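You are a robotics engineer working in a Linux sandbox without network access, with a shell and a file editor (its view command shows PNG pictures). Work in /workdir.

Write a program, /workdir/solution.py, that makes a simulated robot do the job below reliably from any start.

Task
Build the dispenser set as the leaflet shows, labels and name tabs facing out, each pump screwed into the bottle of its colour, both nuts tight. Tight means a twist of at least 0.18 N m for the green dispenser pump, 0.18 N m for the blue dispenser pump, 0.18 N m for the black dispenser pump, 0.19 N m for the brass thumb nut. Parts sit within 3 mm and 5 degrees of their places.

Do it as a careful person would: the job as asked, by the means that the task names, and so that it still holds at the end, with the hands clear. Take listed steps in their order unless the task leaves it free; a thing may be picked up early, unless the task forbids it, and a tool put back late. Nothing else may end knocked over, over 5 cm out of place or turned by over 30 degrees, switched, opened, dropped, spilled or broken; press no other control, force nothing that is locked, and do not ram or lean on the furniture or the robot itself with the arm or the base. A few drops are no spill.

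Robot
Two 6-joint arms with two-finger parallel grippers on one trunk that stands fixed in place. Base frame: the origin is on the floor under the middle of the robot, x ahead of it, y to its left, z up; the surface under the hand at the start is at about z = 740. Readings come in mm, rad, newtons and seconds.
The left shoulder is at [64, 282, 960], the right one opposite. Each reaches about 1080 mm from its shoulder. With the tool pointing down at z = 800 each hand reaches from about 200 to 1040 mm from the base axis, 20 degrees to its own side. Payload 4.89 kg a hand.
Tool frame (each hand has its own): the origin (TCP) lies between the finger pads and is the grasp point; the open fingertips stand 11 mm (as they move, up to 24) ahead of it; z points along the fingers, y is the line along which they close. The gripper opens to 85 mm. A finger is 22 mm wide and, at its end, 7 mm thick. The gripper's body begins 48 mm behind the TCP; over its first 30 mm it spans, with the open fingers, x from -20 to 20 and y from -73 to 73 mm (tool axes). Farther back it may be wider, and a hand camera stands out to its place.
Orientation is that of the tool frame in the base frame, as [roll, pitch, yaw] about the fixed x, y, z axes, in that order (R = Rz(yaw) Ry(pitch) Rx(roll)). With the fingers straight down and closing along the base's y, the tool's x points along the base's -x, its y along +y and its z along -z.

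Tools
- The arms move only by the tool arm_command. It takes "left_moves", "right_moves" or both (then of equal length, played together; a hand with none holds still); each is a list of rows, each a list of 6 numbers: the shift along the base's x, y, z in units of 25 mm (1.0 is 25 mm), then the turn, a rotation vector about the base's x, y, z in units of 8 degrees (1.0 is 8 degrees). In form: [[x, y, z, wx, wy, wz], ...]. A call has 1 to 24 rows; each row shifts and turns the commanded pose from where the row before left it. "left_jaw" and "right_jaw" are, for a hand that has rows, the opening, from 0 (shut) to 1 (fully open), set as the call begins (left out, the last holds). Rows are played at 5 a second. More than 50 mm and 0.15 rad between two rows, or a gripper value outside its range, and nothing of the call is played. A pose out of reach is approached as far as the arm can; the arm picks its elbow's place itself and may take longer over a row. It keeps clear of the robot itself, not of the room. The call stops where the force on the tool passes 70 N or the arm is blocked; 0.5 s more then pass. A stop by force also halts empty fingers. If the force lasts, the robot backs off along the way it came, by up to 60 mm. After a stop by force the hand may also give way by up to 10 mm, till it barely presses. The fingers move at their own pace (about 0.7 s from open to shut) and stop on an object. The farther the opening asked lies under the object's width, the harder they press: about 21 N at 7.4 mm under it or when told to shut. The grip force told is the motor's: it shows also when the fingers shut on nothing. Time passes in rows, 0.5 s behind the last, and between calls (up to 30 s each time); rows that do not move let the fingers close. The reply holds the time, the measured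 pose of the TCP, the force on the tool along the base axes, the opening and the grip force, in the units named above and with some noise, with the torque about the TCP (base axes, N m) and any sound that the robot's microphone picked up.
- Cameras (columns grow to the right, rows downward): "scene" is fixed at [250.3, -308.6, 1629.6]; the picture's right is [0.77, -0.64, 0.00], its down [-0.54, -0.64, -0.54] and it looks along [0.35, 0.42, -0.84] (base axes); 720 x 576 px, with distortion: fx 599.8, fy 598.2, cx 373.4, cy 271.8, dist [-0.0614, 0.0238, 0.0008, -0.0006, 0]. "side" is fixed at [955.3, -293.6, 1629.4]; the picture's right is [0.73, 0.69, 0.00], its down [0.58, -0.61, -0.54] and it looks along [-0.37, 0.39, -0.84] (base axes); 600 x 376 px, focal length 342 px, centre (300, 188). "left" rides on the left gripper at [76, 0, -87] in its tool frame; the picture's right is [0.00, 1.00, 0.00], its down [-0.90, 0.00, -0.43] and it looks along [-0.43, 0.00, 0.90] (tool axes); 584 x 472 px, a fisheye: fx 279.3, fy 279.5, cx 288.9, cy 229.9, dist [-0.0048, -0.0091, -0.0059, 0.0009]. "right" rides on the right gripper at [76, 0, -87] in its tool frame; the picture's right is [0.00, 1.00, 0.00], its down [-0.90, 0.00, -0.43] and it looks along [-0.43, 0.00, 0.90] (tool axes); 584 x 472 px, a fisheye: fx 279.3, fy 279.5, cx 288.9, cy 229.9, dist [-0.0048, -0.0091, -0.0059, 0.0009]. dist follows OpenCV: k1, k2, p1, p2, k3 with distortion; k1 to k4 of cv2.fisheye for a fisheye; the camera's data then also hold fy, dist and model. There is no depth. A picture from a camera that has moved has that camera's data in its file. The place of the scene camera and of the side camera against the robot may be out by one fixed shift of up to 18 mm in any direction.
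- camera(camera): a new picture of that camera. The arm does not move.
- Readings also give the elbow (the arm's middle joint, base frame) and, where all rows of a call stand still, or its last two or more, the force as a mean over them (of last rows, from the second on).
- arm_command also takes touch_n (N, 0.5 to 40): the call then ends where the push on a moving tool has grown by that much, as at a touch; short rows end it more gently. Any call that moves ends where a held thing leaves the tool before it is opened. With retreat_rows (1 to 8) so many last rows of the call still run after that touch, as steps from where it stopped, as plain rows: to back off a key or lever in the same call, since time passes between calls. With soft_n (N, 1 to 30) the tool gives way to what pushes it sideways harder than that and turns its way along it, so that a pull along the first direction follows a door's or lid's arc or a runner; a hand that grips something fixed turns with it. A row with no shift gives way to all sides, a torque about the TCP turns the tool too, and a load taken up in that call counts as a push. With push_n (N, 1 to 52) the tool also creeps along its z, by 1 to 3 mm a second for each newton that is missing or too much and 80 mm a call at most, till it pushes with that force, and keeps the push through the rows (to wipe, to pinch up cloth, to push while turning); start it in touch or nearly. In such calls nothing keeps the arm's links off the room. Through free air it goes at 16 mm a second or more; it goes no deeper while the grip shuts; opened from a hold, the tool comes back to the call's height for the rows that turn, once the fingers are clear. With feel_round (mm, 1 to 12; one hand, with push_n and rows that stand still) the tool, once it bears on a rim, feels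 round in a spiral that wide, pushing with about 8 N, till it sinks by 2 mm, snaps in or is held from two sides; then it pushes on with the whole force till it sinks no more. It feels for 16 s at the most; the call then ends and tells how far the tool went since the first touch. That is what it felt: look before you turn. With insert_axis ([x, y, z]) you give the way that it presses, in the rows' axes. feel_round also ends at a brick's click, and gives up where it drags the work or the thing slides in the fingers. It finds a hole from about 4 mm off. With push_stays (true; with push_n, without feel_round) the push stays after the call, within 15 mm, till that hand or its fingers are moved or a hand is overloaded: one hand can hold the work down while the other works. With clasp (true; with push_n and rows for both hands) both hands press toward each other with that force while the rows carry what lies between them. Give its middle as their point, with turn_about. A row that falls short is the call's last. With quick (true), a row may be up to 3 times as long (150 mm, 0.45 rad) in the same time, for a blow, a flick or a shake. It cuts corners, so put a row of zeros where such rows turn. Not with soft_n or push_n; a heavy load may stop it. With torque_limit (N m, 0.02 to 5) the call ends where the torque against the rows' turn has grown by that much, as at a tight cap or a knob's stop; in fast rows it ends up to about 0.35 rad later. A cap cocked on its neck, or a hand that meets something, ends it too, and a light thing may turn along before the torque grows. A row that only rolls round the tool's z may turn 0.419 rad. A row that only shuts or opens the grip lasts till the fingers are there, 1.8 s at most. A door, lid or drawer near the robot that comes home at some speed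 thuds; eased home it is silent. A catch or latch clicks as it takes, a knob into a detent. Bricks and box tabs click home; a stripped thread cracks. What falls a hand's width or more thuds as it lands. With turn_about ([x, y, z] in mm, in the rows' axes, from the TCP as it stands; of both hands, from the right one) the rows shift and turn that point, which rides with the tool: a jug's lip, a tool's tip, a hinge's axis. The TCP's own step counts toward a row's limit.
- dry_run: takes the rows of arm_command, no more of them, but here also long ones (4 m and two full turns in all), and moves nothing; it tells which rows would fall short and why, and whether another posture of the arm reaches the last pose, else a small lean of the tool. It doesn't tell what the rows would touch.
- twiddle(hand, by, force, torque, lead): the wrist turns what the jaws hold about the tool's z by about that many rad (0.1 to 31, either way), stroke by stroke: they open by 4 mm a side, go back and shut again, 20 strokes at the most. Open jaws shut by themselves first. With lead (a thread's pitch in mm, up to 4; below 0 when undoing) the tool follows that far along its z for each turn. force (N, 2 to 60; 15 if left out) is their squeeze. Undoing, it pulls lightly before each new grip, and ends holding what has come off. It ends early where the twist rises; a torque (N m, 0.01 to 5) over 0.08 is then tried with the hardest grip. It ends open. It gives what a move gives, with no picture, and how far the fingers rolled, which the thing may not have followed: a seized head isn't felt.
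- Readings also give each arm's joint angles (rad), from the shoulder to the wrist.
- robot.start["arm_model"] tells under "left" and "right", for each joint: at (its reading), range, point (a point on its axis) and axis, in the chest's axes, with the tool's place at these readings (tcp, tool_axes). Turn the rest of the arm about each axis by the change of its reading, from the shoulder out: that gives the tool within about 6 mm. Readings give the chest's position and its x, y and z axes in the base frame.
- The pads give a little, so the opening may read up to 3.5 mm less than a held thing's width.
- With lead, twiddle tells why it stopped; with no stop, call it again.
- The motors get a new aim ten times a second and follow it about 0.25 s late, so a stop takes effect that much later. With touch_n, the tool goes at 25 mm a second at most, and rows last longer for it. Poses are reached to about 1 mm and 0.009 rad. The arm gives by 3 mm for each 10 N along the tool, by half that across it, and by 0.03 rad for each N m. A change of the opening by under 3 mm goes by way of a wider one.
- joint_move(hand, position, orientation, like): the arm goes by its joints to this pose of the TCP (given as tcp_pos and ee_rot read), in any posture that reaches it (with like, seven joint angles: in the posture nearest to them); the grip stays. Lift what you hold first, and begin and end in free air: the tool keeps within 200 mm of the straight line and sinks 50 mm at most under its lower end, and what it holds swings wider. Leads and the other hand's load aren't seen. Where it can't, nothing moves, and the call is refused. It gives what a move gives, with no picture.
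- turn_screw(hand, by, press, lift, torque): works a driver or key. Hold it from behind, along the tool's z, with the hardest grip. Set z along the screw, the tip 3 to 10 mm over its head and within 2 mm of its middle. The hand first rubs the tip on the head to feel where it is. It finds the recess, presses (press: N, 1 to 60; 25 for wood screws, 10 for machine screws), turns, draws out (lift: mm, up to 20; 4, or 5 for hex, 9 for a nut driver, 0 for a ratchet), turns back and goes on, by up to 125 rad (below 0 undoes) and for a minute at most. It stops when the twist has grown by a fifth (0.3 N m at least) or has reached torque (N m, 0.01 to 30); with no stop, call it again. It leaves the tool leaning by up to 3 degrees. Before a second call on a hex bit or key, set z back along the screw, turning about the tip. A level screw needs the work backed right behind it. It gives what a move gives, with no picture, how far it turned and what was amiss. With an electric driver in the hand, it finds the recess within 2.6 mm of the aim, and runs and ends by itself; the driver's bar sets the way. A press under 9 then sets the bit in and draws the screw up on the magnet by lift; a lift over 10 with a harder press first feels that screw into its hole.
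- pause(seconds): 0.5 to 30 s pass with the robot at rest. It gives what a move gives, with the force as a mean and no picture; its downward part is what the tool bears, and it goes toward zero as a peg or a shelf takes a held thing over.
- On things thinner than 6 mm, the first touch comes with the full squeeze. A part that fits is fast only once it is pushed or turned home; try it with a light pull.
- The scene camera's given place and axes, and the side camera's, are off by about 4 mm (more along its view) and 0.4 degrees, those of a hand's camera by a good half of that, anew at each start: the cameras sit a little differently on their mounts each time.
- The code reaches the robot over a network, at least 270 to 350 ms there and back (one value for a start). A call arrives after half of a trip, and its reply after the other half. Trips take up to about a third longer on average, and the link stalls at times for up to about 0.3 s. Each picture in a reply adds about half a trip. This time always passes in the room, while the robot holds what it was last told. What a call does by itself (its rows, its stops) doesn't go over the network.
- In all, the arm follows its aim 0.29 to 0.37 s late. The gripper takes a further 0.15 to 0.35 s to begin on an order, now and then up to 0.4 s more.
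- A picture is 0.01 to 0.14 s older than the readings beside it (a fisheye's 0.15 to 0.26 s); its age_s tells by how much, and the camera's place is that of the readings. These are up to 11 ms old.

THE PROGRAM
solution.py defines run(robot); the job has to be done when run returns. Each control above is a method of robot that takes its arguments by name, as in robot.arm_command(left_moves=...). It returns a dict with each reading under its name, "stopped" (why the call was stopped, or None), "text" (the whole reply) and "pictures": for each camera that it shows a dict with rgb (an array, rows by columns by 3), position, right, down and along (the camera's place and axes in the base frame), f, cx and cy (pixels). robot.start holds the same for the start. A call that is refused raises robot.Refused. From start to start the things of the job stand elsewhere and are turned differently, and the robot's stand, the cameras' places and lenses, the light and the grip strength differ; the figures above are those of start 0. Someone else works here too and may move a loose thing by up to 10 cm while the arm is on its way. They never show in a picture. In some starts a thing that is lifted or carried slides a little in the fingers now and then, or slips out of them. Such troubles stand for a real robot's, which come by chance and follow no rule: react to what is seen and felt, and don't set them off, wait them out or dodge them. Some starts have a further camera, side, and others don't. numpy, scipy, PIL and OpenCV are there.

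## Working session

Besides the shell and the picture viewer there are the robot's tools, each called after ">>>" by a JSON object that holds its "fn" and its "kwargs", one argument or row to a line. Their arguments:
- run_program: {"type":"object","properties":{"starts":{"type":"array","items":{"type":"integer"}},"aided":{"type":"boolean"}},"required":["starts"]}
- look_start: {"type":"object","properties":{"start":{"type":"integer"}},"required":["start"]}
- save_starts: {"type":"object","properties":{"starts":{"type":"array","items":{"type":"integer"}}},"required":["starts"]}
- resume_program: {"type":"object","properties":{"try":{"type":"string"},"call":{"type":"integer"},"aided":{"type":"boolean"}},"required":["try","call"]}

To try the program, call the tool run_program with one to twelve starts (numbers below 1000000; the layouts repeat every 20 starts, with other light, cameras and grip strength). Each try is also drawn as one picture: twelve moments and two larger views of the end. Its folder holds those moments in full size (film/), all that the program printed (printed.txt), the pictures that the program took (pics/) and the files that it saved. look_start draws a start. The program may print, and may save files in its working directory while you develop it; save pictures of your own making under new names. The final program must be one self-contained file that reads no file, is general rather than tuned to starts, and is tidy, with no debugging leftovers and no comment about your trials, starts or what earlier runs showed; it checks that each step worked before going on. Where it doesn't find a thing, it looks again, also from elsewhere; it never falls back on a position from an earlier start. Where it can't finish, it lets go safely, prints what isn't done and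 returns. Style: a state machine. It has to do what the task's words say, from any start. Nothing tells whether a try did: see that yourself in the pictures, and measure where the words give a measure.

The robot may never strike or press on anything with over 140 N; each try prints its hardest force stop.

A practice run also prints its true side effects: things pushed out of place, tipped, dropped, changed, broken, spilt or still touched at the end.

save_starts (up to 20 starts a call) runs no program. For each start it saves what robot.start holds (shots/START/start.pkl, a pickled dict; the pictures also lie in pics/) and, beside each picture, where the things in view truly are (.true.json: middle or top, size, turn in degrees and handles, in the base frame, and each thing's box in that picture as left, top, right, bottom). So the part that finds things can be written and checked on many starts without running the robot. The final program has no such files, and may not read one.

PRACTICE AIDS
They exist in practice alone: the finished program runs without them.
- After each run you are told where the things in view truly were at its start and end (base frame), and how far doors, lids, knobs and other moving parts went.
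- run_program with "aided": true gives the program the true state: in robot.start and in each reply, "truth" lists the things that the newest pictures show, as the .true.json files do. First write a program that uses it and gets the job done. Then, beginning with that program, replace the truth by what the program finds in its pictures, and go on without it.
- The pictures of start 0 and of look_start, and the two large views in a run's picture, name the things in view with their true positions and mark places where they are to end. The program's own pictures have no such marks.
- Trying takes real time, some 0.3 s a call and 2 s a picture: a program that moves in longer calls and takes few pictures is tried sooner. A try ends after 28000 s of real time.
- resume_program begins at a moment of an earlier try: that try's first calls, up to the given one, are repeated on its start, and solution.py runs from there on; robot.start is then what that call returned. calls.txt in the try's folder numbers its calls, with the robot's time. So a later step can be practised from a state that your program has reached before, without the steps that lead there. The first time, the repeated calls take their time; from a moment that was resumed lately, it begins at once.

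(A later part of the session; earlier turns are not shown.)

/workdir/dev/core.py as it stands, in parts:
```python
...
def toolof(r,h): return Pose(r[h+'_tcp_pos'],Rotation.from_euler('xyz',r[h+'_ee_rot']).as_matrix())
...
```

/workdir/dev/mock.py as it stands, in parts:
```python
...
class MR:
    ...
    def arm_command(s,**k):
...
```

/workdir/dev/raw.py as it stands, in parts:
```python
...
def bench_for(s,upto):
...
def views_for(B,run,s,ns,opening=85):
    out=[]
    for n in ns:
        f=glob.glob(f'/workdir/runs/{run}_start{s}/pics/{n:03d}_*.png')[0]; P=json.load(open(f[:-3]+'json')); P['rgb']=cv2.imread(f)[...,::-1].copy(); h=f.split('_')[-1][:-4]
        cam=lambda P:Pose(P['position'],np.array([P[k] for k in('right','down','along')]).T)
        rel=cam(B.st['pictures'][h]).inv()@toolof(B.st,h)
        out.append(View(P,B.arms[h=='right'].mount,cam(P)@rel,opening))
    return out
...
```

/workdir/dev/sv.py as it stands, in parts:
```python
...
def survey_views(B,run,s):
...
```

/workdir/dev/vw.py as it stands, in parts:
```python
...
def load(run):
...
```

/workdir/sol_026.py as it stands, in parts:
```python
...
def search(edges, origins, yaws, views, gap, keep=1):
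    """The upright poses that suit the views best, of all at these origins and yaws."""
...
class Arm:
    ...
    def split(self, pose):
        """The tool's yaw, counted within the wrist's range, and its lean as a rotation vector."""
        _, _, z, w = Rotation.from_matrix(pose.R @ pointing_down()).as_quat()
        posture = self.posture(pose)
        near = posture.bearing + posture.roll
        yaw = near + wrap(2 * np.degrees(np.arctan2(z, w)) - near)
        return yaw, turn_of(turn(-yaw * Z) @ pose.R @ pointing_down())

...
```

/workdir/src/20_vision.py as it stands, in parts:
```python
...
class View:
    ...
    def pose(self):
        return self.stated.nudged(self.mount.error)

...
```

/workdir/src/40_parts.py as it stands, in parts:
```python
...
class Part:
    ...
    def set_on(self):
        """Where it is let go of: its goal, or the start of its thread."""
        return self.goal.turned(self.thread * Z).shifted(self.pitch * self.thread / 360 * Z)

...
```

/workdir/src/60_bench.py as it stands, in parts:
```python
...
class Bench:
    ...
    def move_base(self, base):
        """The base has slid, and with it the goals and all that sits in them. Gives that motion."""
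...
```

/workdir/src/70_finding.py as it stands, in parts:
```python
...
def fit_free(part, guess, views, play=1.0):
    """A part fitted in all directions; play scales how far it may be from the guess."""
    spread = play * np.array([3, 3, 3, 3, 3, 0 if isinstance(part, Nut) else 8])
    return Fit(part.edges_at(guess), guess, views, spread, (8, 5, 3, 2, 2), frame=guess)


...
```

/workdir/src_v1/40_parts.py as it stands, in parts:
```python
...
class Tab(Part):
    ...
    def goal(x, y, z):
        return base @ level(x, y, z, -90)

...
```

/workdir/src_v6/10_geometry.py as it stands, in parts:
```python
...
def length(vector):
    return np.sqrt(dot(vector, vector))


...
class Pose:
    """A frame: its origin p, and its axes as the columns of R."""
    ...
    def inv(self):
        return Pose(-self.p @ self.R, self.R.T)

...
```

```bash
cd /workdir; for d in runs/*; do [ -f $d/log.txt ] && grep -q "STATE STRAIGHTEN" $d/log.txt && { echo -n "$d: "; awk '/BELIEF set/ && /pump/ {l=$0} /STATE STRAIGHTEN/ {n=split(l,a,"TRUE"); printf "%s ; ", a[2]}' $d/log.txt | sed -E 's/\(\[[^]]*, ([0-9.]+)\] yaw/\1/g; s/tilt 0.0,//g'; echo; }; done; python3 dev/mont.py 3 026 823 604 613 667; cat src/50_arm.py | sed -n '/def play/,$p'
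```

```text
runs/012_start200:  861.0 -87.0  0) ;  861.0 -89.0  0) ;  861.0 -90.0  0) ; 
runs/012_start201:  861.0 -88.0  0) ;  861.0 -88.0  0) ;  861.0 -84.0  0) ; 
runs/012_start212:  861.0 -88.0  0) ;  861.0 -94.0  0) ;  861.0 -89.0  0) ; 
runs/014_start212:  861.0 -86.0  0) ;  861.0 -89.0  0) ;  861.0 -88.0  0) ; 
runs/014_start300:  861.0 -85.0  0) ;  861.0 -89.0  0) ;  861.0 -89.0  0) ; 
runs/014_start302:  861.0 -90.0  0) ;  861.0 -90.0  0) ;  861.0 -89.0  0) ; 
runs/014_start304:  861.0 -89.0  0) ;  861.0 -88.0  0) ;  861.0 -86.0  0) ; 
runs/014_start310:  861.0 -91.0  0) ;  861.0 -89.0  0) ;  861.0 -85.0  0) ; 
    def play(self, poses, opening=None, **options):
        """Move through these poses, one to a row. Gives the reason of a stop, or None."""
        if opening is not None:
            options[f"{self.side}_jaw"] = float(np.clip(opening / FULL_OPENING, 0, 1))
        for first in range(0, len(poses), 24):
            track = [self.aim] + poses[first:first + 24]
            rows = [np.r_[(b.p - a.p) / 25, turn_of(b.R @ a.R.T) / 8].round(6).tolist()
                    for a, b in zip(track, track[1:])]
            self.reply = self.robot.arm_command(**{f"{self.side}_moves": rows}, **options)
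            yields = "push_n" in options
            stop, drift = self.reply["stopped"], self.pose.p - track[-1].p
            if not stop and not yields and length(drift) > 8:
                stop = "short of its aim"
            self.aim = self.pose if stop or yields else track[-1].shifted(0.6 * drift * (length(drift) > 3))
            if stop:
                return stop
        return None

    def move(self, *targets, speed=220, opening=None):
        """Move through free air."""
        track = [self.aim, *targets]
        legs = [(a, b) for a, b in zip(track, track[1:]) if length(a.step_to(b)) > 0.01] or [track[:2]]
        stop = self.play([pose for a, b in legs for pose in self.line(a, b, speed)], opening)
        if stop:
            raise Setback(f"the {self.side} arm was {stop}")

    def settle(self, target, points=((0, 0, 0),), across=0.4, up=1.6):
        """Correct the aim till these points of the tool frame are that near to their places, or something resists.

        The arm ignores tiny moves, so each correction rides on a small hop.
        """
        for attempt in range(6):
            miss = target.at(points) - self.pose.at(points)
            if self.pressed or length(miss / [across, across, up]).max() < 1 + 0.15 * attempt:
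                break
            gain = 0.8 if attempt == 0 else 0.5
            aim = self.aim.shifted(gain * miss.mean(0))
            if len(points) > 1:
                aim = aim.turned(0.5 * turn_of(target.R @ self.pose.R.T) * Z, aim.at(points).mean(0))
            self.play([aim.shifted(3 * Z), aim, aim])

    def feel(self, shift, force, speed=15):
        """Move by a shift, or till something pushes back. Tells whether it did."""
        return self.play(self.line(self.aim, self.aim.shifted(shift), speed), touch_n=force) is not None

    def twist(self, angle, step=23.5, pitch=0.0, rest=0, **options):
        """Turn clockwise about the vertical, following a thread. Gives the reason of a stop, or None."""
        angles = np.linspace(0, angle, int(abs(angle) / step) + 2)[1:]
        poses = [self.aim.turned(-part * Z).shifted(-pitch * part / 360 * Z) for part in angles]
        return self.play(poses + rest * poses[-1:], **options)

    def grip(self, opening):
        """Set the fingers and wait till they stand."""
        self.play([self.aim] * 3, opening)
        return self.opening

    def look(self):
        self.reply = self.robot.pause(seconds=0.5)
        self.aim = self.aim.nudged(0.5 * self.aim.step_to(self.pose))
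        picture = self.robot.camera(camera=self.side)["pictures"][self.side]
        return View(picture, self.mount, self.pose, self.opening)
```

View /workdir/v/a.png

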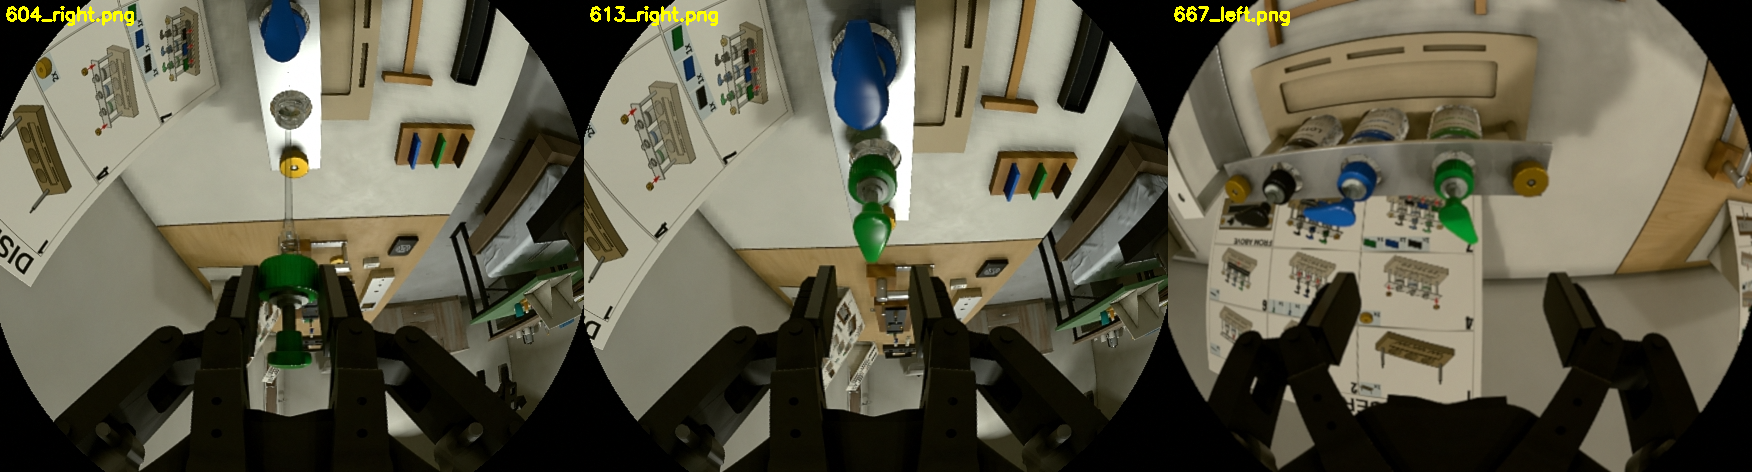

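```bash
cd /workdir; dev/lg 014 300 | awk '/STATE SCREW.*pump/{k=14} k>0{print; k--}' | cut -c1-170 | head -48; cat > solution.py <<'E'
import numpy as np
def run(robot):
    def show(tag,r,look=False):
        s=''
        if look:
            s=[(t['name'][:5],t['centre'],t['yaw'],t.get('tilt'),t.get('foot_top_z')) for t in robot.camera(camera='scene')['truth'] if t['name'] in('green dispenser pump','body wash bottle')]
        print(tag,r['left_tcp_pos'],np.round(r['left_ee_rot'],3).tolist(),r['left_wrist_force'],r['left_ft_torque'],r['left_width'],r['stopped'],s, 'sound' in r['text'] and r['text'][r['text'].index('sound'):][:60])
    Z=[0]*6
    show('start',robot.start,1)
    show('close',robot.arm_command(left_moves=[Z]*3,left_jaw=0),1)
    show('push',robot.arm_command(left_moves=[[0,0,-1.2/25,0,0,0]]),1)
    for k in range(7):
        show('twist',robot.arm_command(left_moves=[[0,0,-3*22/360/25,0,0,-22/8]]*2+[Z]*2),1)
    show('open',robot.arm_command(left_moves=[Z]*3,left_jaw=39/85),1)
E
```

```text
#422 STATE SCREW black pump 928.4 824 42
#423 arm r 2 {jaw: 0.46} [785,-72.3,957.5] [-1.637] w 39.3 g 0.0 F [-0.7,-0.5,0] T [0.01,0.03,0.01] 
#424 arm r 1 [785,-72.2,957.5] [-1.637] w 39.3 g 0.0 F [0.09,-0.27,-0.17] T [-0.02,0.02,0] 
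#425 arm r 13 {touch_n: 4} [785.3,-72.2,892.5] [-1.637] w 39.3 g 0.0 F [-0.2,0.2,0.2] T [-0.03,0.02,0.02] 
#426 arm r 3 {jaw: 0.0} [785.3,-72.3,892.7] [-1.637] w 28.0 g 35.5 F [0.12,-0.04,0.27] T [-0.03,0.02,0.01] 
#427 arm r 1 [785.4,-72.2,892.7] [-1.637] w 28.0 g 35.7 F [0.4,0.7,2.6] T [0,0,0.03] 
#428 arm r 13 {torque_limit: 0.15} [785.2,-72.6,890.5] [0.452] w 28.0 g 35.2 F [-0.72,0.44,3.01] T [0.12,0.09,0.03] 
#429 arm r 3 {jaw: 0.46} [784.9,-72.2,889.7] [0.455] w 39.2 g 0.0 F [-0.27,0.24,0.97] T [0,0.03,0] 
#430 arm r 7 [784.8,-72.3,955.3] [0.455] w 39.2 g 0.1 F [0,-0.1,-0.3] T [0,-0.03,0.02] 
#431 arm r 8 [785.1,-72.7,954.8] [-2.686] w 39.2 g 0.0 F [0,-0.4,0.1] T [-0.01,-0.01,0] 
#432 arm r 13 {touch_n: 4} [785.2,-72.4,890.1] [-2.688] w 39.2 g 0.1 F [0,-0.8,0.2] T [0,0.02,0.01] 
#433 arm r 3 {jaw: 0.0} [785.2,-72.4,890.3] [-2.688] w 28.0 g 35.8 F [-0.08,0.15,0.14] T [-0.02,-0.04,0] 
#434 arm r 10 {torque_limit: 0.15} [784.8,-72.7,888.7] [0.456] w 28.0 g 35.4 F [-0.43,-0.44,2.54] T [0.01,0,0.01] 
#435 arm r 3 {jaw: 0.46} [785,-73.1,887.9] [0.455] w 39.2 g 0.0 F [-0.11,0.2,0.77] T [0.01,0.01,0] 
#490 STATE SCREW blue pump 1067.5 928 43
#491 arm r 2 {jaw: 0.46} [785.4,0.4,957.7] [-1.642] w 39.1 g 0.1 F [0.7,0.1,0] T [0,0.01,-0.01] 
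#492 arm r 1 [785.4,0.4,957.7] [-1.642] w 39.1 g 0.0 F [-0.07,0.34,0] T [-0.03,0.01,0.03] 
#493 arm r 13 {touch_n: 4} [785.5,0.1,891.8] [-1.642] w 39.1 g 0.1 F [1,0.5,0.3] T [-0.01,0,-0.01] 
#494 arm r 3 {jaw: 0.0} [785.5,0.1,892] [-1.642] w 28.2 g 35.8 F [0.12,0.07,0.24] T [0.02,0.01,0.03] 
#495 arm r 1 [785.5,0.1,891.9] [-1.642] w 28.2 g 36.0 F [-0.9,0.7,1.5] T [0.01,0.02,-0.01] 
#496 arm r 13 {torque_limit: 0.15} [784.8,0.4,890.2] [0.538] w 28.2 g 35.7 F [-0.96,-0.6,2.68] T [-0.12,0.11,0.03] 
#497 arm r 3 {jaw: 0.46} [785.6,1.2,889.3] [0.536] w 39.6 g 0.0 F [-0.28,-0.11,0.72] T [0,0.02,0] 
#498 arm r 7 [785.4,1.1,955] [0.536] w 39.6 g 0.0 F [0.3,1.3,-0.4] T [-0.01,-0.02,-0.01] 
#499 arm r 8 [785.6,0.7,954.8] [-2.599] w 39.6 g 0.0 F [0.4,0.3,0.4] T [-0.02,0,0.03] 
#500 arm r 13 {touch_n: 4} [785.8,0.5,889.7] [-2.601] w 39.6 g 0.0 F [-0.3,0.5,0.7] T [0.02,0,0.02] 
#501 arm r 3 {jaw: 0.0} [785.8,0.5,889.9] [-2.601] w 27.8 g 36.0 F [-0.25,-0.07,0.45] T [-0.03,-0.01,-0.02] 
#502 arm r 10 {torque_limit: 0.15} [784.6,0.6,888.1] [0.536] w 27.8 g 35.8 F [-2.59,0.55,0.16] T [0.1,0.34,0.04] 
#503 arm r 3 {jaw: 0.46} [786,0.4,888.5] [0.536] w 39.2 g 0.1 F [-0.7,0.07,0.08] T [-0.02,-0.01,-0.01] 
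#558 STATE SCREW green pump 1209.0 1031 45
#559 arm r 24 [387.8,-584.7,1079.2] [-3.114] w 34.6 g 0.0 F [0,-0.3,-0.5] T [-0.02,-0.03,-0.01] 
#560 arm r 1 [380.6,-597.9,1079.9] [3.141] w 34.6 g 0.3 F [0,-0.1,1.1] T [0.01,0.01,-0.01] 
#561 arm l 23 {jaw: 0.46} [784.5,69.7,958.3] [-1.639] w 39.3 g 0.1 F [0,0.3,0.2] T [-0.01,-0.02,-0.01] 
#562 arm l 1 [784.5,69.7,958.4] [-1.639] w 39.3 g 0.0 F [0.03,0.35,0.38] T [0.03,-0.01,0] 
#563 arm l 13 {touch_n: 4} [784.3,69.4,893.9] [-1.639] w 39.3 g 0.1 F [0.5,0.5,0.5] T [-0.02,-0.04,0.01] 
#564 arm l 3 [784.6,70.8,893] [-1.639] w 39.3 g 0.0 F [0.1,0.4,-0.5] T [0.01,-0.03,0.01] 
#565 arm l 3 {jaw: 0.0} [784.6,70.7,893] [-1.639] w 28.0 g 35.7 F [-0.08,0.11,0.05] T [-0.01,-0.02,0.01] 
#566 arm l 1 [784.6,70.7,893] [-1.639] w 28.0 g 35.7 F [-0.5,0.1,2.6] T [-0.02,-0.01,0] 
#567 arm l 14 {torque_limit: 0.15} [784.5,70.6,890.8] [-0.101] w 28.0 g 35.5 F [1.61,-0.22,3.81] T [-0.01,-0.12,0.04] 
#568 arm l 3 {jaw: 0.46} [784.5,70.7,890.9] [-0.101] w 39.0 g 0.0 F [0.21,-0.09,0.24] T [-0.01,0,0.02] 
#569 arm l 7 [784.3,70.1,955.8] [-0.101] w 39.0 g 0.1 F [-0.4,0.5,-0.3] T [-0.04,-0.01,0.01] 
#570 arm l 8 [784.1,70.2,955.8] [3.049] w 39.0 g 0.1 F [-0.3,0.7,-0.6] T [0.02,-0.03,0] 
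#571 arm l 13 {touch_n: 4} [784.9,69.3,891] [3.047] w 39.0 g 0.1 F [-0.2,-0.3,0.6] T [-0.02,0.02,0.03] 
```

>>> {"fn": "resume_program", "kwargs": {
  "try": "026_start823",
  "call": 564,
  "aided": true
}}

```text
start 823: the program ran to its end; ended at 1326 s after 21 calls; force stops 0; side effects: none; picture: runs/027_start823/film.png
truly, at the start (base frame, mm): body wash bottle middle [613.0, 441.0, 804.0], turned -28.0 degrees; green name tab middle [575.0, 301.0, 759.0], turned -86.0 degrees; conditioner bottle middle [832.0, 434.0, 804.0], turned -37.0 degrees; blue name tab middle [614.0, 304.0, 759.0], turned -86.0 degrees; lotion bottle middle [737.0, 445.0, 804.0], turned 17.0 degrees; black name tab middle [535.0, 299.0, 759.0], turned -86.0 degrees; locking bar middle [644.0, 87.0, 756.0], turned -90.0 degrees; drip trough middle [563.0, 78.0, 748.0], turned -90.0 degrees; green dispenser pump middle [793.0, -164.0, 811.0], turned -90.0 degrees; blue dispenser pump middle [653.0, -165.0, 811.0], turned -90.0 degrees; black dispenser pump middle [723.0, -165.0, 811.0], turned -90.0 degrees; brass thumb nut middle [525.0, -171.0, 747.0], turned -2.0 degrees; brass thumb nut middle [544.0, -72.0, 747.0], turned 74.0 degrees; blue dispenser pump head middle [653.0, -171.0, 896.0], slid to -0.0 (shut 0.0, open 11.0); black dispenser pump head middle [723.0, -170.0, 896.0], slid to -0.0 (shut 0.0, open 11.0); tab block middle [575.0, 301.0, 747.0], turned -86.0 degrees
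truly, at the end (base frame, mm): body wash bottle middle [785.0, 171.0, 810.0], turned -112.0 degrees; green name tab middle [575.0, 301.0, 759.0], turned -86.0 degrees; conditioner bottle middle [785.0, 100.0, 810.0], turned -91.0 degrees; blue name tab middle [614.0, 304.0, 759.0], turned -86.0 degrees; lotion bottle middle [785.0, 27.0, 810.0], turned -90.0 degrees; black name tab middle [535.0, 299.0, 759.0], turned -86.0 degrees; locking bar middle [785.0, 100.0, 856.0], turned -90.0 degrees; drip trough middle [563.0, 78.0, 748.0], turned -90.0 degrees; green dispenser pump middle [785.0, 171.0, 822.0], turned 175.0 degrees; blue dispenser pump middle [785.0, 100.0, 817.0], turned -92.0 degrees; black dispenser pump middle [785.0, 27.0, 817.0], turned -88.0 degrees; brass thumb nut middle [785.0, -28.0, 865.0], turned -31.0 degrees; brass thumb nut middle [785.0, 228.0, 865.0], turned 87.0 degrees; green dispenser pump head middle [779.0, 172.0, 907.0], slid to -0.0 (shut 0.0, open 11.0); blue dispenser pump head middle [785.0, 95.0, 902.0], slid to -0.0 (shut 0.0, open 11.0); black dispenser pump head middle [786.0, 22.0, 902.0], slid to -0.0 (shut 0.0, open 11.0)
truly, parts that move: blue dispenser pump head slides from 0 (shut) to 11 (open) mm: -0 at the start, -0 to -0 on the way, -0 at the end; black dispenser pump head slides from 0 (shut) to 11 (open) mm: -0 at the start, -0 to -0 on the way, -0 at the end; green dispenser pump head slides from 0 (shut) to 11 (open) mm: -0 at the start, -0 to -0 on the way, -0 at the end
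start [785.6, 171.4, 892.7] [3.14, -0.002, -1.639] [-0.1, 0.2, 0.0] [-0.01, -0.03, 0.0] 39.4 None [('body ', [786.0, 172.0, 810.0], -90.0, 0, [746.0, 874.0]), ('green', [786.0, 178.0, 829.0], 85.0, 10, [762.0, 895.0])] False
close [785.6, 171.4, 892.7] [-3.141, -0.002, -1.639] [-0.4, 0.3, 0.6] [-0.01, 0.0, 0.02] 28.1 None [('body ', [786.0, 172.0, 810.0], -90.0, 0, [746.0, 874.0]), ('green', [786.0, 178.0, 829.0], 85.0, 10, [762.0, 895.0])] False
push [786.2, 171.9, 892.8] [3.14, -0.005, -1.639] [-0.6, -1.3, 3.4] [-0.12, 0.03, 0.06] 28.1 None [('body ', [786.0, 173.0, 810.0], -90.0, 0, [746.0, 874.0]), ('green', [786.0, 178.0, 828.0], 85.0, 10, [762.0, 895.0])] False
twist [785.1, 172.0, 892.6] [3.133, -0.005, -2.408] [-1.9, -1.3, 0.8] [-0.06, 0.28, 0.02] 28.1 None [('body ', [785.0, 172.0, 810.0], -113.0, 1, [746.0, 875.0]), ('green', [789.0, 177.0, 828.0], 41.0, 9, [762.0, 894.0])] False
twist [784.7, 172.1, 892.3] [-3.14, -0.007, 3.108] [-1.7, 0.3, 0.2] [-0.03, 0.18, 0.01] 28.1 None [('body ', [785.0, 172.0, 810.0], -113.0, 1, [746.0, 875.0]), ('green', [789.0, 172.0, 828.0], -3.0, 7, [762.0, 894.0])] False
twist [785.2, 172.0, 892.0] [3.138, 0.0, 2.337] [0.0, 1.0, 0.6] [0.01, 0.0, 0.0] 28.1 None [('body ', [785.0, 171.0, 810.0], -110.0, 1, [746.0, 875.0]), ('green', [789.0, 169.0, 827.0], -47.0, 7, [761.0, 893.0])] False
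twist [785.2, 171.9, 890.7] [3.14, 0.0, 1.571] [0.1, -0.2, 0.0] [-0.02, -0.01, 0.0] 28.1 None [('body ', [785.0, 171.0, 810.0], -110.0, 1, [746.0, 875.0]), ('green', [786.0, 168.0, 826.0], -91.0, 7, [760.0, 892.0])] False
twist [785.2, 171.8, 890.7] [3.14, 0.0, 0.805] [0.8, 0.9, -0.2] [0.01, 0.0, 0.0] 28.1 None [('body ', [785.0, 171.0, 810.0], -110.0, 1, [746.0, 875.0]), ('green', [783.0, 168.0, 826.0], -135.0, 7, [760.0, 892.0])] False
twist [785.1, 172.0, 890.8] [3.14, -0.002, 0.031] [0.9, -1.1, 1.0] [-0.04, -0.07, -0.02] 28.1 None [('body ', [785.0, 172.0, 810.0], -112.0, 0, [746.0, 874.0]), ('green', [781.0, 171.0, 826.0], -179.0, 7, [760.0, 892.0])] False
twist [784.7, 170.1, 890.8] [3.14, -0.008, -0.073] [0.0, -0.3, -0.1] [0.03, -0.14, -0.02] 28.1 None [('body ', [785.0, 171.0, 810.0], -113.0, 0, [746.0, 874.0]), ('green', [781.0, 170.0, 826.0], 175.0, 7, [760.0, 892.0])] False
open [784.8, 170.2, 890.7] [-3.14, 0.002, -0.071] [-0.4, -0.4, 0.8] [-0.01, 0.02, 0.0] 39.2 None [('body ', [785.0, 171.0, 810.0], -112.0, 1, [746.0, 874.0]), ('green', [785.0, 171.0, 822.0], 175.0, 1, [758.0, 887.0])] False
```

```bash
cd /workdir; cat > solution.py <<'E'
import numpy as np
def run(robot):
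    def show(tag,r,look=False):
        s=''
        if look:
            s=[(t['centre'],t['yaw'],t.get('tilt')) for t in robot.camera(camera='scene')['truth'] if t['name'] in('green dispenser pump','body wash bottle')]
        print(tag,r['left_tcp_pos'],r['left_wrist_force'],r['stopped'] or '',str(s).replace('.0',''))
    Z=[0]*6
    def go(rows,**k): return robot.arm_command(left_moves=rows,**k)
    def pull():
        for k in range(3): show('pull',go([[0,0,1/25,0,0,0]]*2+[Z]*4),1)
        show('down',go([[0,0,-1/25,0,0,0]]*5+[Z]*3))
    for k in range(2):
        go([Z]*3,left_jaw=0); go([[0,0,-1.2/25,0,0,0]])
        show('twist',go([[0,0,-3*22/360/25,0,0,-22/8]]*11+[Z]*2),1)
        pull()
        show('open',go([Z]*3,left_jaw=39/85),1)
        go([[0,0,2/25,0,0,0]]); go([Z]*3,left_jaw=0)
        show('back',go([[0,0,0,0,0,22/8]]*11+[Z]*2),1)
        show('open',go([Z]*3,left_jaw=39/85),1)
E
sed -n '1,/def play/p' src/50_arm.py | sed -n '/^class Arm/,$p' | grep -n -E "def |pressed|torque" ; grep -n "def pressed" -A5 src/50_arm.py; grep -n "def torque" -A4 src/50_arm.py; dev/lg 014 300 | awk '/STATE PLACE.*bottle/{k=3} k>0{print; k--}' | cut -c1-150 | head -9
```

```text
2:    def __init__(self, robot, side):
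18:    def reading(self, name):
22:    def pose(self):
27:    def opening(self):
31:    def torque(self):
33:        return float(self.reading("ft_torque")[2])
36:    def pressed(self):
40:    def calibrate(self, views):
48:    def posture(self, pose):
67:    def strain(self, pose):
77:    def reaches(self, pose):
80:    def within_reach(self, pose):
89:    def limbs(self, pose):
94:    def split(self, pose):
102:    def line(self, start, end, speed):
113:    def play(self, poses, opening=None, **options):
50:    def pressed(self):
51-        """Whether something pushes the hand sideways or up."""
52-        return length(np.maximum(self.reading("wrist_force"), [-np.inf, -np.inf, 0])) > 3
53-
54-    def calibrate(self, views):
55-        """Find by how much the readings of the tool's place are off against the places of its camera."""
45:    def torque(self):
46-        """The twist against turning clockwise, in N m."""
47-        return float(self.reading("ft_torque")[2])
48-
49-    @property
#81 STATE PLACE black bottle 167.3 175 22
#82 arm l 21 [784.5,-73.7,891.3] [1.571] w 38.0 g 36.0 F [-0.2,-0.9,0.2] T [0.01,0.02,-0.04] 
#84 shot 24 left PLACE black bottle
#118 STATE PLACE blue bottle 237.7 235 24
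#119 arm l 24 [785,-0.1,965.2] [-1.571] w 37.8 g 34.9 F [0.3,0.2,-0.7] T [-0.01,0.01,-0.03] 
#120 arm l 4 [785.4,-0,890.7] [-1.571] w 37.8 g 35.3 F [-0.1,0.1,-1] T [-0.03,0.02,-0.01] 
#184 STATE PLACE green bottle 404.1 377 35
#185 arm l 24 [699.8,88.7,890.7] [-1.707] w 37.5 g 35.9 F [0.9,0.2,0.6] T [-0.01,-0.01,-0.01] 
#186 arm l 7 [785.4,72.3,891] [-1.574] w 37.5 g 35.7 F [0.7,0.1,0.3] T [0,-0.02,0.02] 
```

>>> {"fn": "resume_program", "kwargs": {
  "try": "026_start823",
  "call": 564,
  "aided": true
}}

```text
start 823: the program ran to its end; ended at 1367 s after 38 calls; force stops 0; side effects: none; picture: runs/028_start823/film.png
truly, at the start (base frame, mm): body wash bottle middle [613.0, 441.0, 804.0], turned -28.0 degrees; green name tab middle [575.0, 301.0, 759.0], turned -86.0 degrees; conditioner bottle middle [832.0, 434.0, 804.0], turned -37.0 degrees; blue name tab middle [614.0, 304.0, 759.0], turned -86.0 degrees; lotion bottle middle [737.0, 445.0, 804.0], turned 17.0 degrees; black name tab middle [535.0, 299.0, 759.0], turned -86.0 degrees; locking bar middle [644.0, 87.0, 756.0], turned -90.0 degrees; drip trough middle [563.0, 78.0, 748.0], turned -90.0 degrees; green dispenser pump middle [793.0, -164.0, 811.0], turned -90.0 degrees; blue dispenser pump middle [653.0, -165.0, 811.0], turned -90.0 degrees; black dispenser pump middle [723.0, -165.0, 811.0], turned -90.0 degrees; brass thumb nut middle [525.0, -171.0, 747.0], turned -2.0 degrees; brass thumb nut middle [544.0, -72.0, 747.0], turned 74.0 degrees; blue dispenser pump head middle [653.0, -171.0, 896.0], slid to -0.0 (shut 0.0, open 11.0); black dispenser pump head middle [723.0, -170.0, 896.0], slid to -0.0 (shut 0.0, open 11.0); tab block middle [575.0, 301.0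, 747.0], turned -86.0 degrees
truly, at the end (base frame, mm): body wash bottle middle [780.0, 170.0, 810.0], turned -69.0 degrees; green name tab middle [575.0, 301.0, 759.0], turned -86.0 degrees; conditioner bottle middle [781.0, 97.0, 810.0], turned -87.0 degrees; blue name tab middle [614.0, 304.0, 759.0], turned -86.0 degrees; lotion bottle middle [782.0, 27.0, 810.0], turned -96.0 degrees; black name tab middle [535.0, 299.0, 759.0], turned -86.0 degrees; locking bar middle [782.0, 99.0, 856.0], turned -89.0 degrees; drip trough middle [563.0, 78.0, 748.0], turned -90.0 degrees; green dispenser pump middle [780.0, 169.0, 822.0], turned 81.0 degrees; blue dispenser pump middle [781.0, 97.0, 817.0], turned -89.0 degrees; black dispenser pump middle [782.0, 27.0, 817.0], turned -94.0 degrees; brass thumb nut middle [783.0, -30.0, 865.0], turned -2.0 degrees; brass thumb nut middle [780.0, 226.0, 865.0], turned 91.0 degrees; green dispenser pump head middle [781.0, 174.0, 907.0], slid to -0.0 (shut 0.0, open 11.0); blue dispenser pump head middle [781.0, 92.0, 902.0], slid to -0.0 (shut 0.0, open 11.0); black dispenser pump head middle [782.0, 21.0, 902.0], slid to -0.0 (shut 0.0, open 11.0)
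truly, parts that move: blue dispenser pump head slides from 0 (shut) to 11 (open) mm: -0 at the start, -0 to -0 on the way, -0 at the end; black dispenser pump head slides from 0 (shut) to 11 (open) mm: -0 at the start, -0 to -0 on the way, -0 at the end; green dispenser pump head slides from 0 (shut) to 11 (open) mm: -0 at the start, -0 to -0 on the way, -0 at the end
twist [784.8, 172.0, 890.3] [0.1, -0.8, 0.8]  [([785, 171, 810], -112, 1), ([781, 169, 826], -157, 8)]
pull [784.8, 172.0, 892.3] [-0.6, 0.5, 0.2]  [([785, 171, 810], -112, 1), ([781, 169, 828], -157, 8)]
pull [785.1, 172.1, 894.1] [-0.6, 0.4, 0.3]  [([785, 170, 810], -112, 0), ([781, 169, 830], -157, 8)]
pull [784.8, 171.9, 896.3] [0.4, 0.5, -0.2]  [([785, 170, 810], -112, 0), ([781, 169, 832], -157, 8)]
down [785.3, 171.8, 893.8] [0.3, -0.7, 4.0]  
open [784.3, 172.3, 892.7] [0.6, -0.1, 0.6]  [([785, 170, 810], -112, 0), ([784, 165, 828], -157, 10)]
back [785.2, 172.7, 893.6] [0.3, 0.0, -0.8]  [([782, 172, 810], -69, 2), ([784, 176, 829], 83, 5)]
open [785.2, 172.6, 893.6] [0.3, 0.1, -0.4]  [([780, 171, 810], -69, 0), ([780, 171, 822], 83, 0)]
twist [784.0, 172.0, 891.9] [-2.1, 0.0, 4.2]  [([783, 172, 811], -71, 3), ([783, 172, 821], -159, 3)]
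pull [784.2, 172.5, 892.0] [-1.4, -1.7, -0.5]  [([783, 172, 811], -71, 3), ([783, 172, 821], -159, 3)]
pull [784.1, 172.2, 892.9] [-2.5, 0.1, 0.5]  [([782, 172, 812], -71, 3), ([783, 172, 822], -158, 3)]
pull [783.6, 171.4, 893.5] [-3.7, -0.9, -1.2]  [([782, 172, 812], -71, 2), ([783, 172, 822], -158, 3)]
down [784.0, 171.7, 892.7] [-5.8, -0.9, 1.6]  
open [783.9, 171.8, 892.5] [0.1, 0.8, 0.2]  [([780, 171, 810], -71, 0), ([780, 171, 820], -158, 0)]
back [784.6, 169.8, 895.6] [-0.8, -6.2, 4.9]  [([782, 172, 811], -69, 3), ([783, 173, 823], 85, 3)]
open [784.7, 170.6, 895.9] [0.5, 0.1, 0.2]  [([780, 170, 810], -69, 0), ([780, 169, 822], 81, 0)]
```

```bash
cd /workdir; cp sol_026.py solution.py; python3 - <<'E'
import glob,re
for f in sorted(glob.glob('runs/*/log.txt')):
    if f[5:8]<'013': continue
    L=open(f).read().split('\n'); on=False; out=[]; cur=[]
    for l in L:
        if 'STATE' in l:
            if on and cur: out.append(' '.join(cur))
            on='STATE PLACE' in l and 'pump' in l; cur=[]
        elif on and 'touch_n' in l:
            m=re.search(r"touch_n'?: (\d+).*?\} \[([^\]]*)\] \[([^\]]*)\].*F \[([^\]]*)\]",l)
            if not m: continue
            z=float(m[2].split(',')[2]); fz=float(m[4].split(',')[2])
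            if m[1]=='3': z0=z-14
            else: cur.append(f'{z-z0:.1f}')
    if out: print(f[5:17],' | '.join(out))
E
```

```text
013_start222 0.7 | 1.0 | 1.6
013_start223 5.9 5.9 -1.3 | 1.5 | 8.2 8.5 8.6 8.8 8.1 8.5 8.6 8.6 8.7 8.9 8.3 8.4 | 9.5 9.3 9.3 9.3 9.0 9.0 9.3 9.5 9.7 9.9 9.9 8.9 | -3.3 | 8.8 8.5 8.8 9.1 8.8 9.0 1.6
013_start224 1.0 | 7.7 0.5 | 0.8
013_start225 0.6 | 1.0 | 0.6
013_start226 8.9 2.1 | 7.0 7.3 -0.2 | 1.8
013_start228 1.5 | 0.2 | 0.7
013_start230 8.4 8.6 8.5 8.5 1.3 | 8.1 8.0 7.7 8.0 8.0 7.9 7.7 7.8 7.8 7.8 8.1 7.9 | 8.6 8.9 8.8 8.8 8.9 9.0 8.9 8.7 1.7 | 6.6 6.9 6.4 6.5 6.7 6.7 6.9 6.6 6.8 6.9 6.4 7.3 | 3.3 | 0.8
013_start231 2.7 | 1.1 | 0.8
013_start233 0.6 | 1.1 | 2.0
013_start234 1.8 | 0.8 | -0.7
013_start236 1.3 | 0.5 | 0.9
014_start212 8.2 1.2 | 8.0 8.1 1.2 | 7.6 7.5 0.3
014_start300 0.9 | 1.1 | 0.8
014_start302 1.0 | 1.3 | 7.5 7.8 0.4
014_start304 1.0 | 0.4 | 7.8 0.6
014_start307 1.3
014_start309 0.5
014_start310 0.8 | 0.8 | 0.3
014_start311 1.6
014_start313 1.0
017_start400 8.4 1.3 | 7.5 0.4
017_start401 0.6 | 1.3
017_start403 0.7 | 1.0
017_start404 -1.7 | 1.8
017_start407 0.9 | 7.5 0.3 | 6.8 1.1
017_start412 6.3 -1.0 | 8.6 1.5
017_start414 0.3 | 7.3 0.7 | 1.6
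019_start600 3.3 | 0.4 | -0.2
019_start603 2.0
019_start605 4.0 | 1.6 | 1.9
019_start608 0.0 | 2.2
019_start611 1.9 | 0.8 | 7.9 0.8
019_start616 2.1 | 1.0
022_start701 7.2 0.2 | 2.0 | 1.1
022_start702 0.7 | 1.5
022_start704 2.4 | -0.2 | 0.4
022_start709 1.5 | 0.3 | 2.4
022_start712 0.1 | 0.8 | 0.6
022_start714 -2.0 | 3.1
```

```bash
cd /workdir/dev; export OMP_NUM_THREADS=1 OPENBLAS_NUM_THREADS=1; grep -l "pump does not sit" ../runs/*/printed.txt; cat > sv6.py <<'E'
from sv import *
for rs in sys.argv[1:]:
    run,s=rs.split('_start'); s=int(s)
    T=bench_for(s,13); views,fit,ns=survey_views(T,run,s); T.move_base(fit.pose)
    d=f'/workdir/runs/{rs}/pics/'
    js=sorted((int(f.split('/')[-1].split('_')[0]),json.load(open(f))) for f in glob.glob(d+'*.json') if 'true' not in f and '/000_' not in f)
    out=[]
    for n,P in js:
        if n<380: continue
        cam=Pose(P['position'],np.array([P[k] for k in('right','down','along')]).T); P0=T.st['pictures']['left']
        tool=cam@Pose(P0['position'],np.array([P0[k] for k in('right','down','along')]).T).inv()@toolof(T.st,'left')
        for p in T.parts[6:9]:
            e=tool.p-p.goal.p
            if length(e[:2])<25 and 85<e[2]<110:
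                v=views_for(T,run,s,[n],34); f=fit_free(p,p.set_on,v,.25)
                out.append(f'{p.name[:3]}{n} l{180-tool.tilt:.0f} q{f.quality:.2f}/{f.best_quality:.2f} d{length(f.pose.p-p.set_on.p):.1f} t{f.pose.tilt:.1f}')
    print(rs[9:],' | '.join(out),flush=True)
E
(python3 sv6.py $(ls ../runs | grep ^026) > /tmp/a.txt &  python3 sv6.py $(ls ../runs | grep ^024) > /tmp/b.txt; wait); cat /tmp/a.txt /tmp/b.txt
```

```text
804 bla490 l0 q0.87/0.87 d0.9 t0.3 | blu576 l0 q0.90/0.90 d0.5 t0.5 | gre671 l0 q0.90/0.90 d0.6 t0.4
806 bla467 l1 q0.83/0.83 d0.8 t0.4 | blu540 l1 q0.81/0.81 d0.9 t0.6 | gre614 l12 q0.82/0.82 d1.1 t0.4
820 bla529 l1 q0.81/0.81 d0.8 t0.1 | blu612 l0 q0.90/0.90 d1.2 t0.6 | gre692 l12 q0.85/0.85 d0.9 t0.3
821 bla472 l0 q0.72/0.72 d1.0 t0.1 | blu554 l0 q0.89/0.89 d0.7 t0.4 | gre633 l0 q0.80/0.80 d0.4 t0.2
822 bla491 l0 q0.82/0.82 d0.8 t0.5 | blu565 l0 q0.90/0.90 d0.8 t0.5 | gre645 l12 q0.81/0.81 d1.7 t0.3
823 bla453 l12 q0.80/0.80 d1.0 t0.2 | blu532 l1 q0.88/0.88 d0.7 t0.6 | gre613 l32 q0.40/0.40 d2.2 t0.5
824 bla466 l0 q0.86/0.86 d1.0 t0.3 | blu543 l0 q0.91/0.91 d1.4 t0.5 | gre630 l0 q0.91/0.91 d1.3 t0.7
825 bla457 l0 q0.77/0.77 d0.9 t0.2 | blu537 l0 q0.92/0.92 d1.3 t1.0 | gre622 l0 q0.80/0.80 d1.1 t0.2
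826 bla485 l1 q0.73/0.73 d0.9 t0.3 | blu565 l1 q0.90/0.90 d1.2 t0.5 | gre644 l12 q0.78/0.78 d0.6 t0.5
827 bla486 l0 q0.32/0.32 d0.4 t0.4 | blu581 l0 q0.92/0.92 d1.1 t0.5 | gre654 l0 q0.78/0.78 d1.4 t0.4
828 bla622 l0 q0.57/0.57 d1.5 t0.5 | blu712 l0 q0.91/0.91 d0.7 t0.6 | gre788 l1 q0.85/0.85 d1.0 t0.6
829 bla533 l0 q0.79/0.79 d0.7 t0.2 | blu610 l0 q0.91/0.91 d0.5 t0.6 | gre740 l1 q0.84/0.84 d0.8 t0.2
810 bla450 l0 q0.82/0.82 d1.0 t0.3 | blu528 l0 q0.89/0.89 d1.1 t0.5 | gre602 l12 q0.87/0.87 d1.2 t0.2
811 bla497 l0 q0.08/0.08 d0.9 t0.5 | blu569 l0 q0.75/0.75 d4.4 t1.0 | gre652 l0 q0.78/0.78 d2.2 t0.4
812 bla475 l0 q0.78/0.78 d1.1 t0.3 | blu554 l12 q0.86/0.86 d1.6 t0.1 | gre635 l22 q0.81/0.81 d1.1 t0.3
813 bla563 l0 q0.86/0.86 d1.1 t0.2 | blu644 l0 q0.88/0.88 d0.6 t0.7 | gre726 l0 q0.84/0.84 d1.3 t0.3
814 bla481 l1 q0.77/0.77 d0.5 t0.2 | blu559 l0 q0.92/0.92 d1.2 t0.4 | gre633 l0 q0.83/0.83 d0.4 t0.3
815 bla643 l0 q0.68/0.68 d0.7 t0.1 | blu718 l0 q0.90/0.90 d0.3 t0.3 | gre799 l12 q0.79/0.79 d0.8 t0.3
816 bla438 l0 q0.81/0.81 d1.0 t0.4 | blu514 l0 q0.90/0.90 d0.8 t0.5 | gre599 l0 q0.81/0.81 d1.3 t0.3
817 bla456 l0 q0.81/0.81 d1.2 t0.3 | blu545 l12 q0.85/0.85 d1.6 t0.8 | gre624 l22 q0.86/0.86 d0.7 t0.1
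818 bla467 l0 q0.91/0.91 d1.2 t0.2 | blu548 l0 q0.86/0.86 d0.5 t0.5 | gre638 l12 q0.77/0.77 d1.6 t0.6
819 bla605 l0 q0.73/0.73 d0.7 t0.1 | blu700 l0 q0.89/0.89 d0.7 t0.4 | gre777 l0 q0.81/0.81 d1.0 t0.2
```

```bash
cd /workdir; sed -n '14,62p' src/50_arm.py; python3 dev/pl.py 026 828 555 580 | cut -c1-200; cat dev/build; cat dev/rec.py
```

```text
class Arm:
    def __init__(self, robot, side):
        self.robot, self.side = robot, side
        self.reply = robot.start
        self.offset = np.zeros(3)
        self.aim = self.pose
        self.mount = Mount()
        self.outward = 1 if side == "left" else -1
        self.parking = Pose([380, 600 * self.outward, 1080], pointing_down())
        model = robot.start["arm_model"][side]
        points, axes = np.array(model["point"]), np.array(model["axis"])
        self.shoulder = np.array(robot.start["chest position"]) + points[0]
        self.wrist_offset = (points[6] - points[0]) @ axes[1]
        self.wrist_link = abs((points[6] - points[5]) @ axes[5])
        self.hand_length = abs((model["tcp"] - points[5]) @ axes[6])
        self.full_stretch = length(np.cross(np.diff(points[[1, 3, 4]], axis=0), axes[1])).sum()

    def reading(self, name):
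        return np.array(self.reply[f"{self.side}_{name}"], float)

    @property
    def pose(self):
        axes = Rotation.from_euler("xyz", self.reading("ee_rot")).as_matrix()
        return Pose(self.reading("tcp_pos") + self.offset, axes)

    @property
    def opening(self):
        return float(self.reading("width"))

    @property
    def torque(self):
        """The twist against turning clockwise, in N m."""
        return float(self.reading("ft_torque")[2])

    @property
    def pressed(self):
        """Whether something pushes the hand sideways or up."""
        return length(np.maximum(self.reading("wrist_force"), [-np.inf, -np.inf, 0])) > 3

    def calibrate(self, views):
        """Find by how much the readings of the tool's place are off against the places of its camera."""
        own = [view for view in views if view.mount is self.mount]
        terms = np.vstack([np.c_[view.tool.R, X, Y] for view in own])
        *_, x, y = np.linalg.lstsq(terms, np.concatenate([view.stated.p - view.tool.p for view in own]), rcond=None)[0]
        self.offset += [x, y, 0]
        self.aim = self.aim.shifted([x, y, 0])

    def posture(self, pose):
555:2.2 557:0.3 613_right [ 781. -247. 1110.] [ 0.03  0.43 -0.9 ]
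558:1.5 559:5.6 560:1.6 561:2.2 562:2.0 563:2.4 565:0.4 622_right [ 780. -251. 1049.] [ 0.03  0.43 -0.9 ]
566:1.7 567:1.2 568:3.6 569:1.6 570:2.1 571:1.2 572:3.6 573:2.0 574:2.4 575:2.6 576:3.6 577:2.2 578:3.1 579:2.0 580:2.4 
#!/bin/bash
cd /workdir
if [ "$1" = dev ]; then
printf "import sys; sys.path.insert(0,'/workdir/dev')\nimport logged\n$2\nrun=logged.run\n" > solution.py
else
cat src/*.py > solution.py
fi
python3 -c "import ast;ast.parse(open('solution.py').read())"
import pickle,time
class Rec:
    """Development wrapper: logs calls, keeps pictures with readings and truth."""
    def __init__(s,r):
        s.r=r; s.start=r.start; s.Refused=r.Refused; s.last=r.start; s.shots=[]; s.tag=''; s.n=0; s.log=open('log.txt','w'); s.T={}
        s._truth(r.start)
    def _truth(s,o):
        ts=o.get('truth') or []
        for t in ts: s.T[t['name']]=t
        s.now=ts
    def note(s,*a): print(f'#{s.n}',*a,file=s.log,flush=True)
    def __getattr__(s,name):
        def f(**k):
            o=getattr(s.r,name)(**k); s.n+=1; s._truth(o)
            if name=='camera':
                P=dict(o['pictures'][k['camera']]); P.update(cam=k['camera'],tag=s.tag,n=s.n,truth=o.get('truth'),read={a:b for a,b in s.last.items() if a not in('pictures','text','arm_model','truth')})
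                P.pop('rgb'); s.shots.append(P)
                with open('meta.pkl','ab') as fh: pickle.dump(P,fh)
                s.note('  shot',len(s.shots)-1,k['camera'],s.tag)
            elif 'time_s' in o:
                s.last=o
                hs=[h for h in('left','right') if h+'_moves' in k or k.get('hand')==h]
                extra={a:b for a,b in o.items() if not a.startswith(('left','right','chest','stopped')) and a not in('text','time_s','truth','pictures')}
                for h in hs:
                    s.note('  ',name[:3],h[0],len(k.get(h+'_moves',[])),{a:(round(b,2) if isinstance(b,float) else b) for a,b in k.items() if 'moves' not in a} or '',o[h+'_tcp_pos'],o[h+'_ee_rot'],'w',o[h+'_width'],'g',o[h+'_grip_force'],'F',o.get(h+'_mean force',o[h+'_wrist_force']),'T',o[h+'_ft_torque'],(o['stopped'] or '')[:150],extra or '')
                if not hs and extra: s.note('  ',name,extra)
            return o
        return f
    def save(s): pass
```

>>> {"fn": "resume_program", "kwargs": {
  "try": "026_start823",
  "call": 557,
  "aided": true
}}

```text
start 823: the program ran to its end; ended at 1681 s after 177 calls; force stops 0; side effects: none; picture: runs/029_start823/film.png
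truly, at the start (base frame, mm): body wash bottle middle [613.0, 441.0, 804.0], turned -28.0 degrees; green name tab middle [575.0, 301.0, 759.0], turned -86.0 degrees; conditioner bottle middle [832.0, 434.0, 804.0], turned -37.0 degrees; blue name tab middle [614.0, 304.0, 759.0], turned -86.0 degrees; lotion bottle middle [737.0, 445.0, 804.0], turned 17.0 degrees; black name tab middle [535.0, 299.0, 759.0], turned -86.0 degrees; locking bar middle [644.0, 87.0, 756.0], turned -90.0 degrees; drip trough middle [563.0, 78.0, 748.0], turned -90.0 degrees; green dispenser pump middle [793.0, -164.0, 811.0], turned -90.0 degrees; blue dispenser pump middle [653.0, -165.0, 811.0], turned -90.0 degrees; black dispenser pump middle [723.0, -165.0, 811.0], turned -90.0 degrees; brass thumb nut middle [525.0, -171.0, 747.0], turned -2.0 degrees; brass thumb nut middle [544.0, -72.0, 747.0], turned 74.0 degrees; blue dispenser pump head middle [653.0, -171.0, 896.0], slid to -0.0 (shut 0.0, open 11.0); black dispenser pump head middle [723.0, -170.0, 896.0], slid to -0.0 (shut 0.0, open 11.0); tab block middle [575.0, 301.0, 747.0], turned -86.0 degrees
truly, at the end (base frame, mm): body wash bottle middle [785.0, 172.0, 810.0], turned -91.0 degrees; green name tab middle [575.0, 301.0, 759.0], turned -86.0 degrees; conditioner bottle middle [785.0, 100.0, 810.0], turned -91.0 degrees; blue name tab middle [614.0, 304.0, 759.0], turned -86.0 degrees; lotion bottle middle [785.0, 27.0, 810.0], turned -90.0 degrees; black name tab middle [535.0, 299.0, 759.0], turned -86.0 degrees; locking bar middle [785.0, 100.0, 856.0], turned -90.0 degrees; drip trough middle [563.0, 78.0, 748.0], turned -90.0 degrees; green dispenser pump middle [785.0, 172.0, 817.0], turned -91.0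 degrees; blue dispenser pump middle [785.0, 100.0, 817.0], turned -92.0 degrees; black dispenser pump middle [785.0, 27.0, 817.0], turned -88.0 degrees; brass thumb nut middle [785.0, -28.0, 865.0], turned -31.0 degrees; brass thumb nut middle [785.0, 228.0, 865.0], turned 87.0 degrees; card reader middle [545.0, 610.0, 747.0], turned -94.0 degrees; grid frame middle [565.0, -555.0, 754.0], turned -90.0 degrees; frame rest middle [565.0, -555.0, 746.0], turned -90.0 degrees
truly, parts that move: blue dispenser pump head slides from 0 (shut) to 11 (open) mm: -0 at the start, -0 to -0 on the way, -0 at the end; black dispenser pump head slides from 0 (shut) to 11 (open) mm: -0 at the start, -0 to -0 on the way, -0 at the end; green dispenser pump head slides from 0 (shut) to 11 (open) mm: -0 at the start, -0 to -0 on the way, -0 at the end
#34 CHECK: the green pump does not sit in its place
Not done: drip trough, black name tab, blue name tab, green name tab.
calls 177 real 309 cpu 19
```

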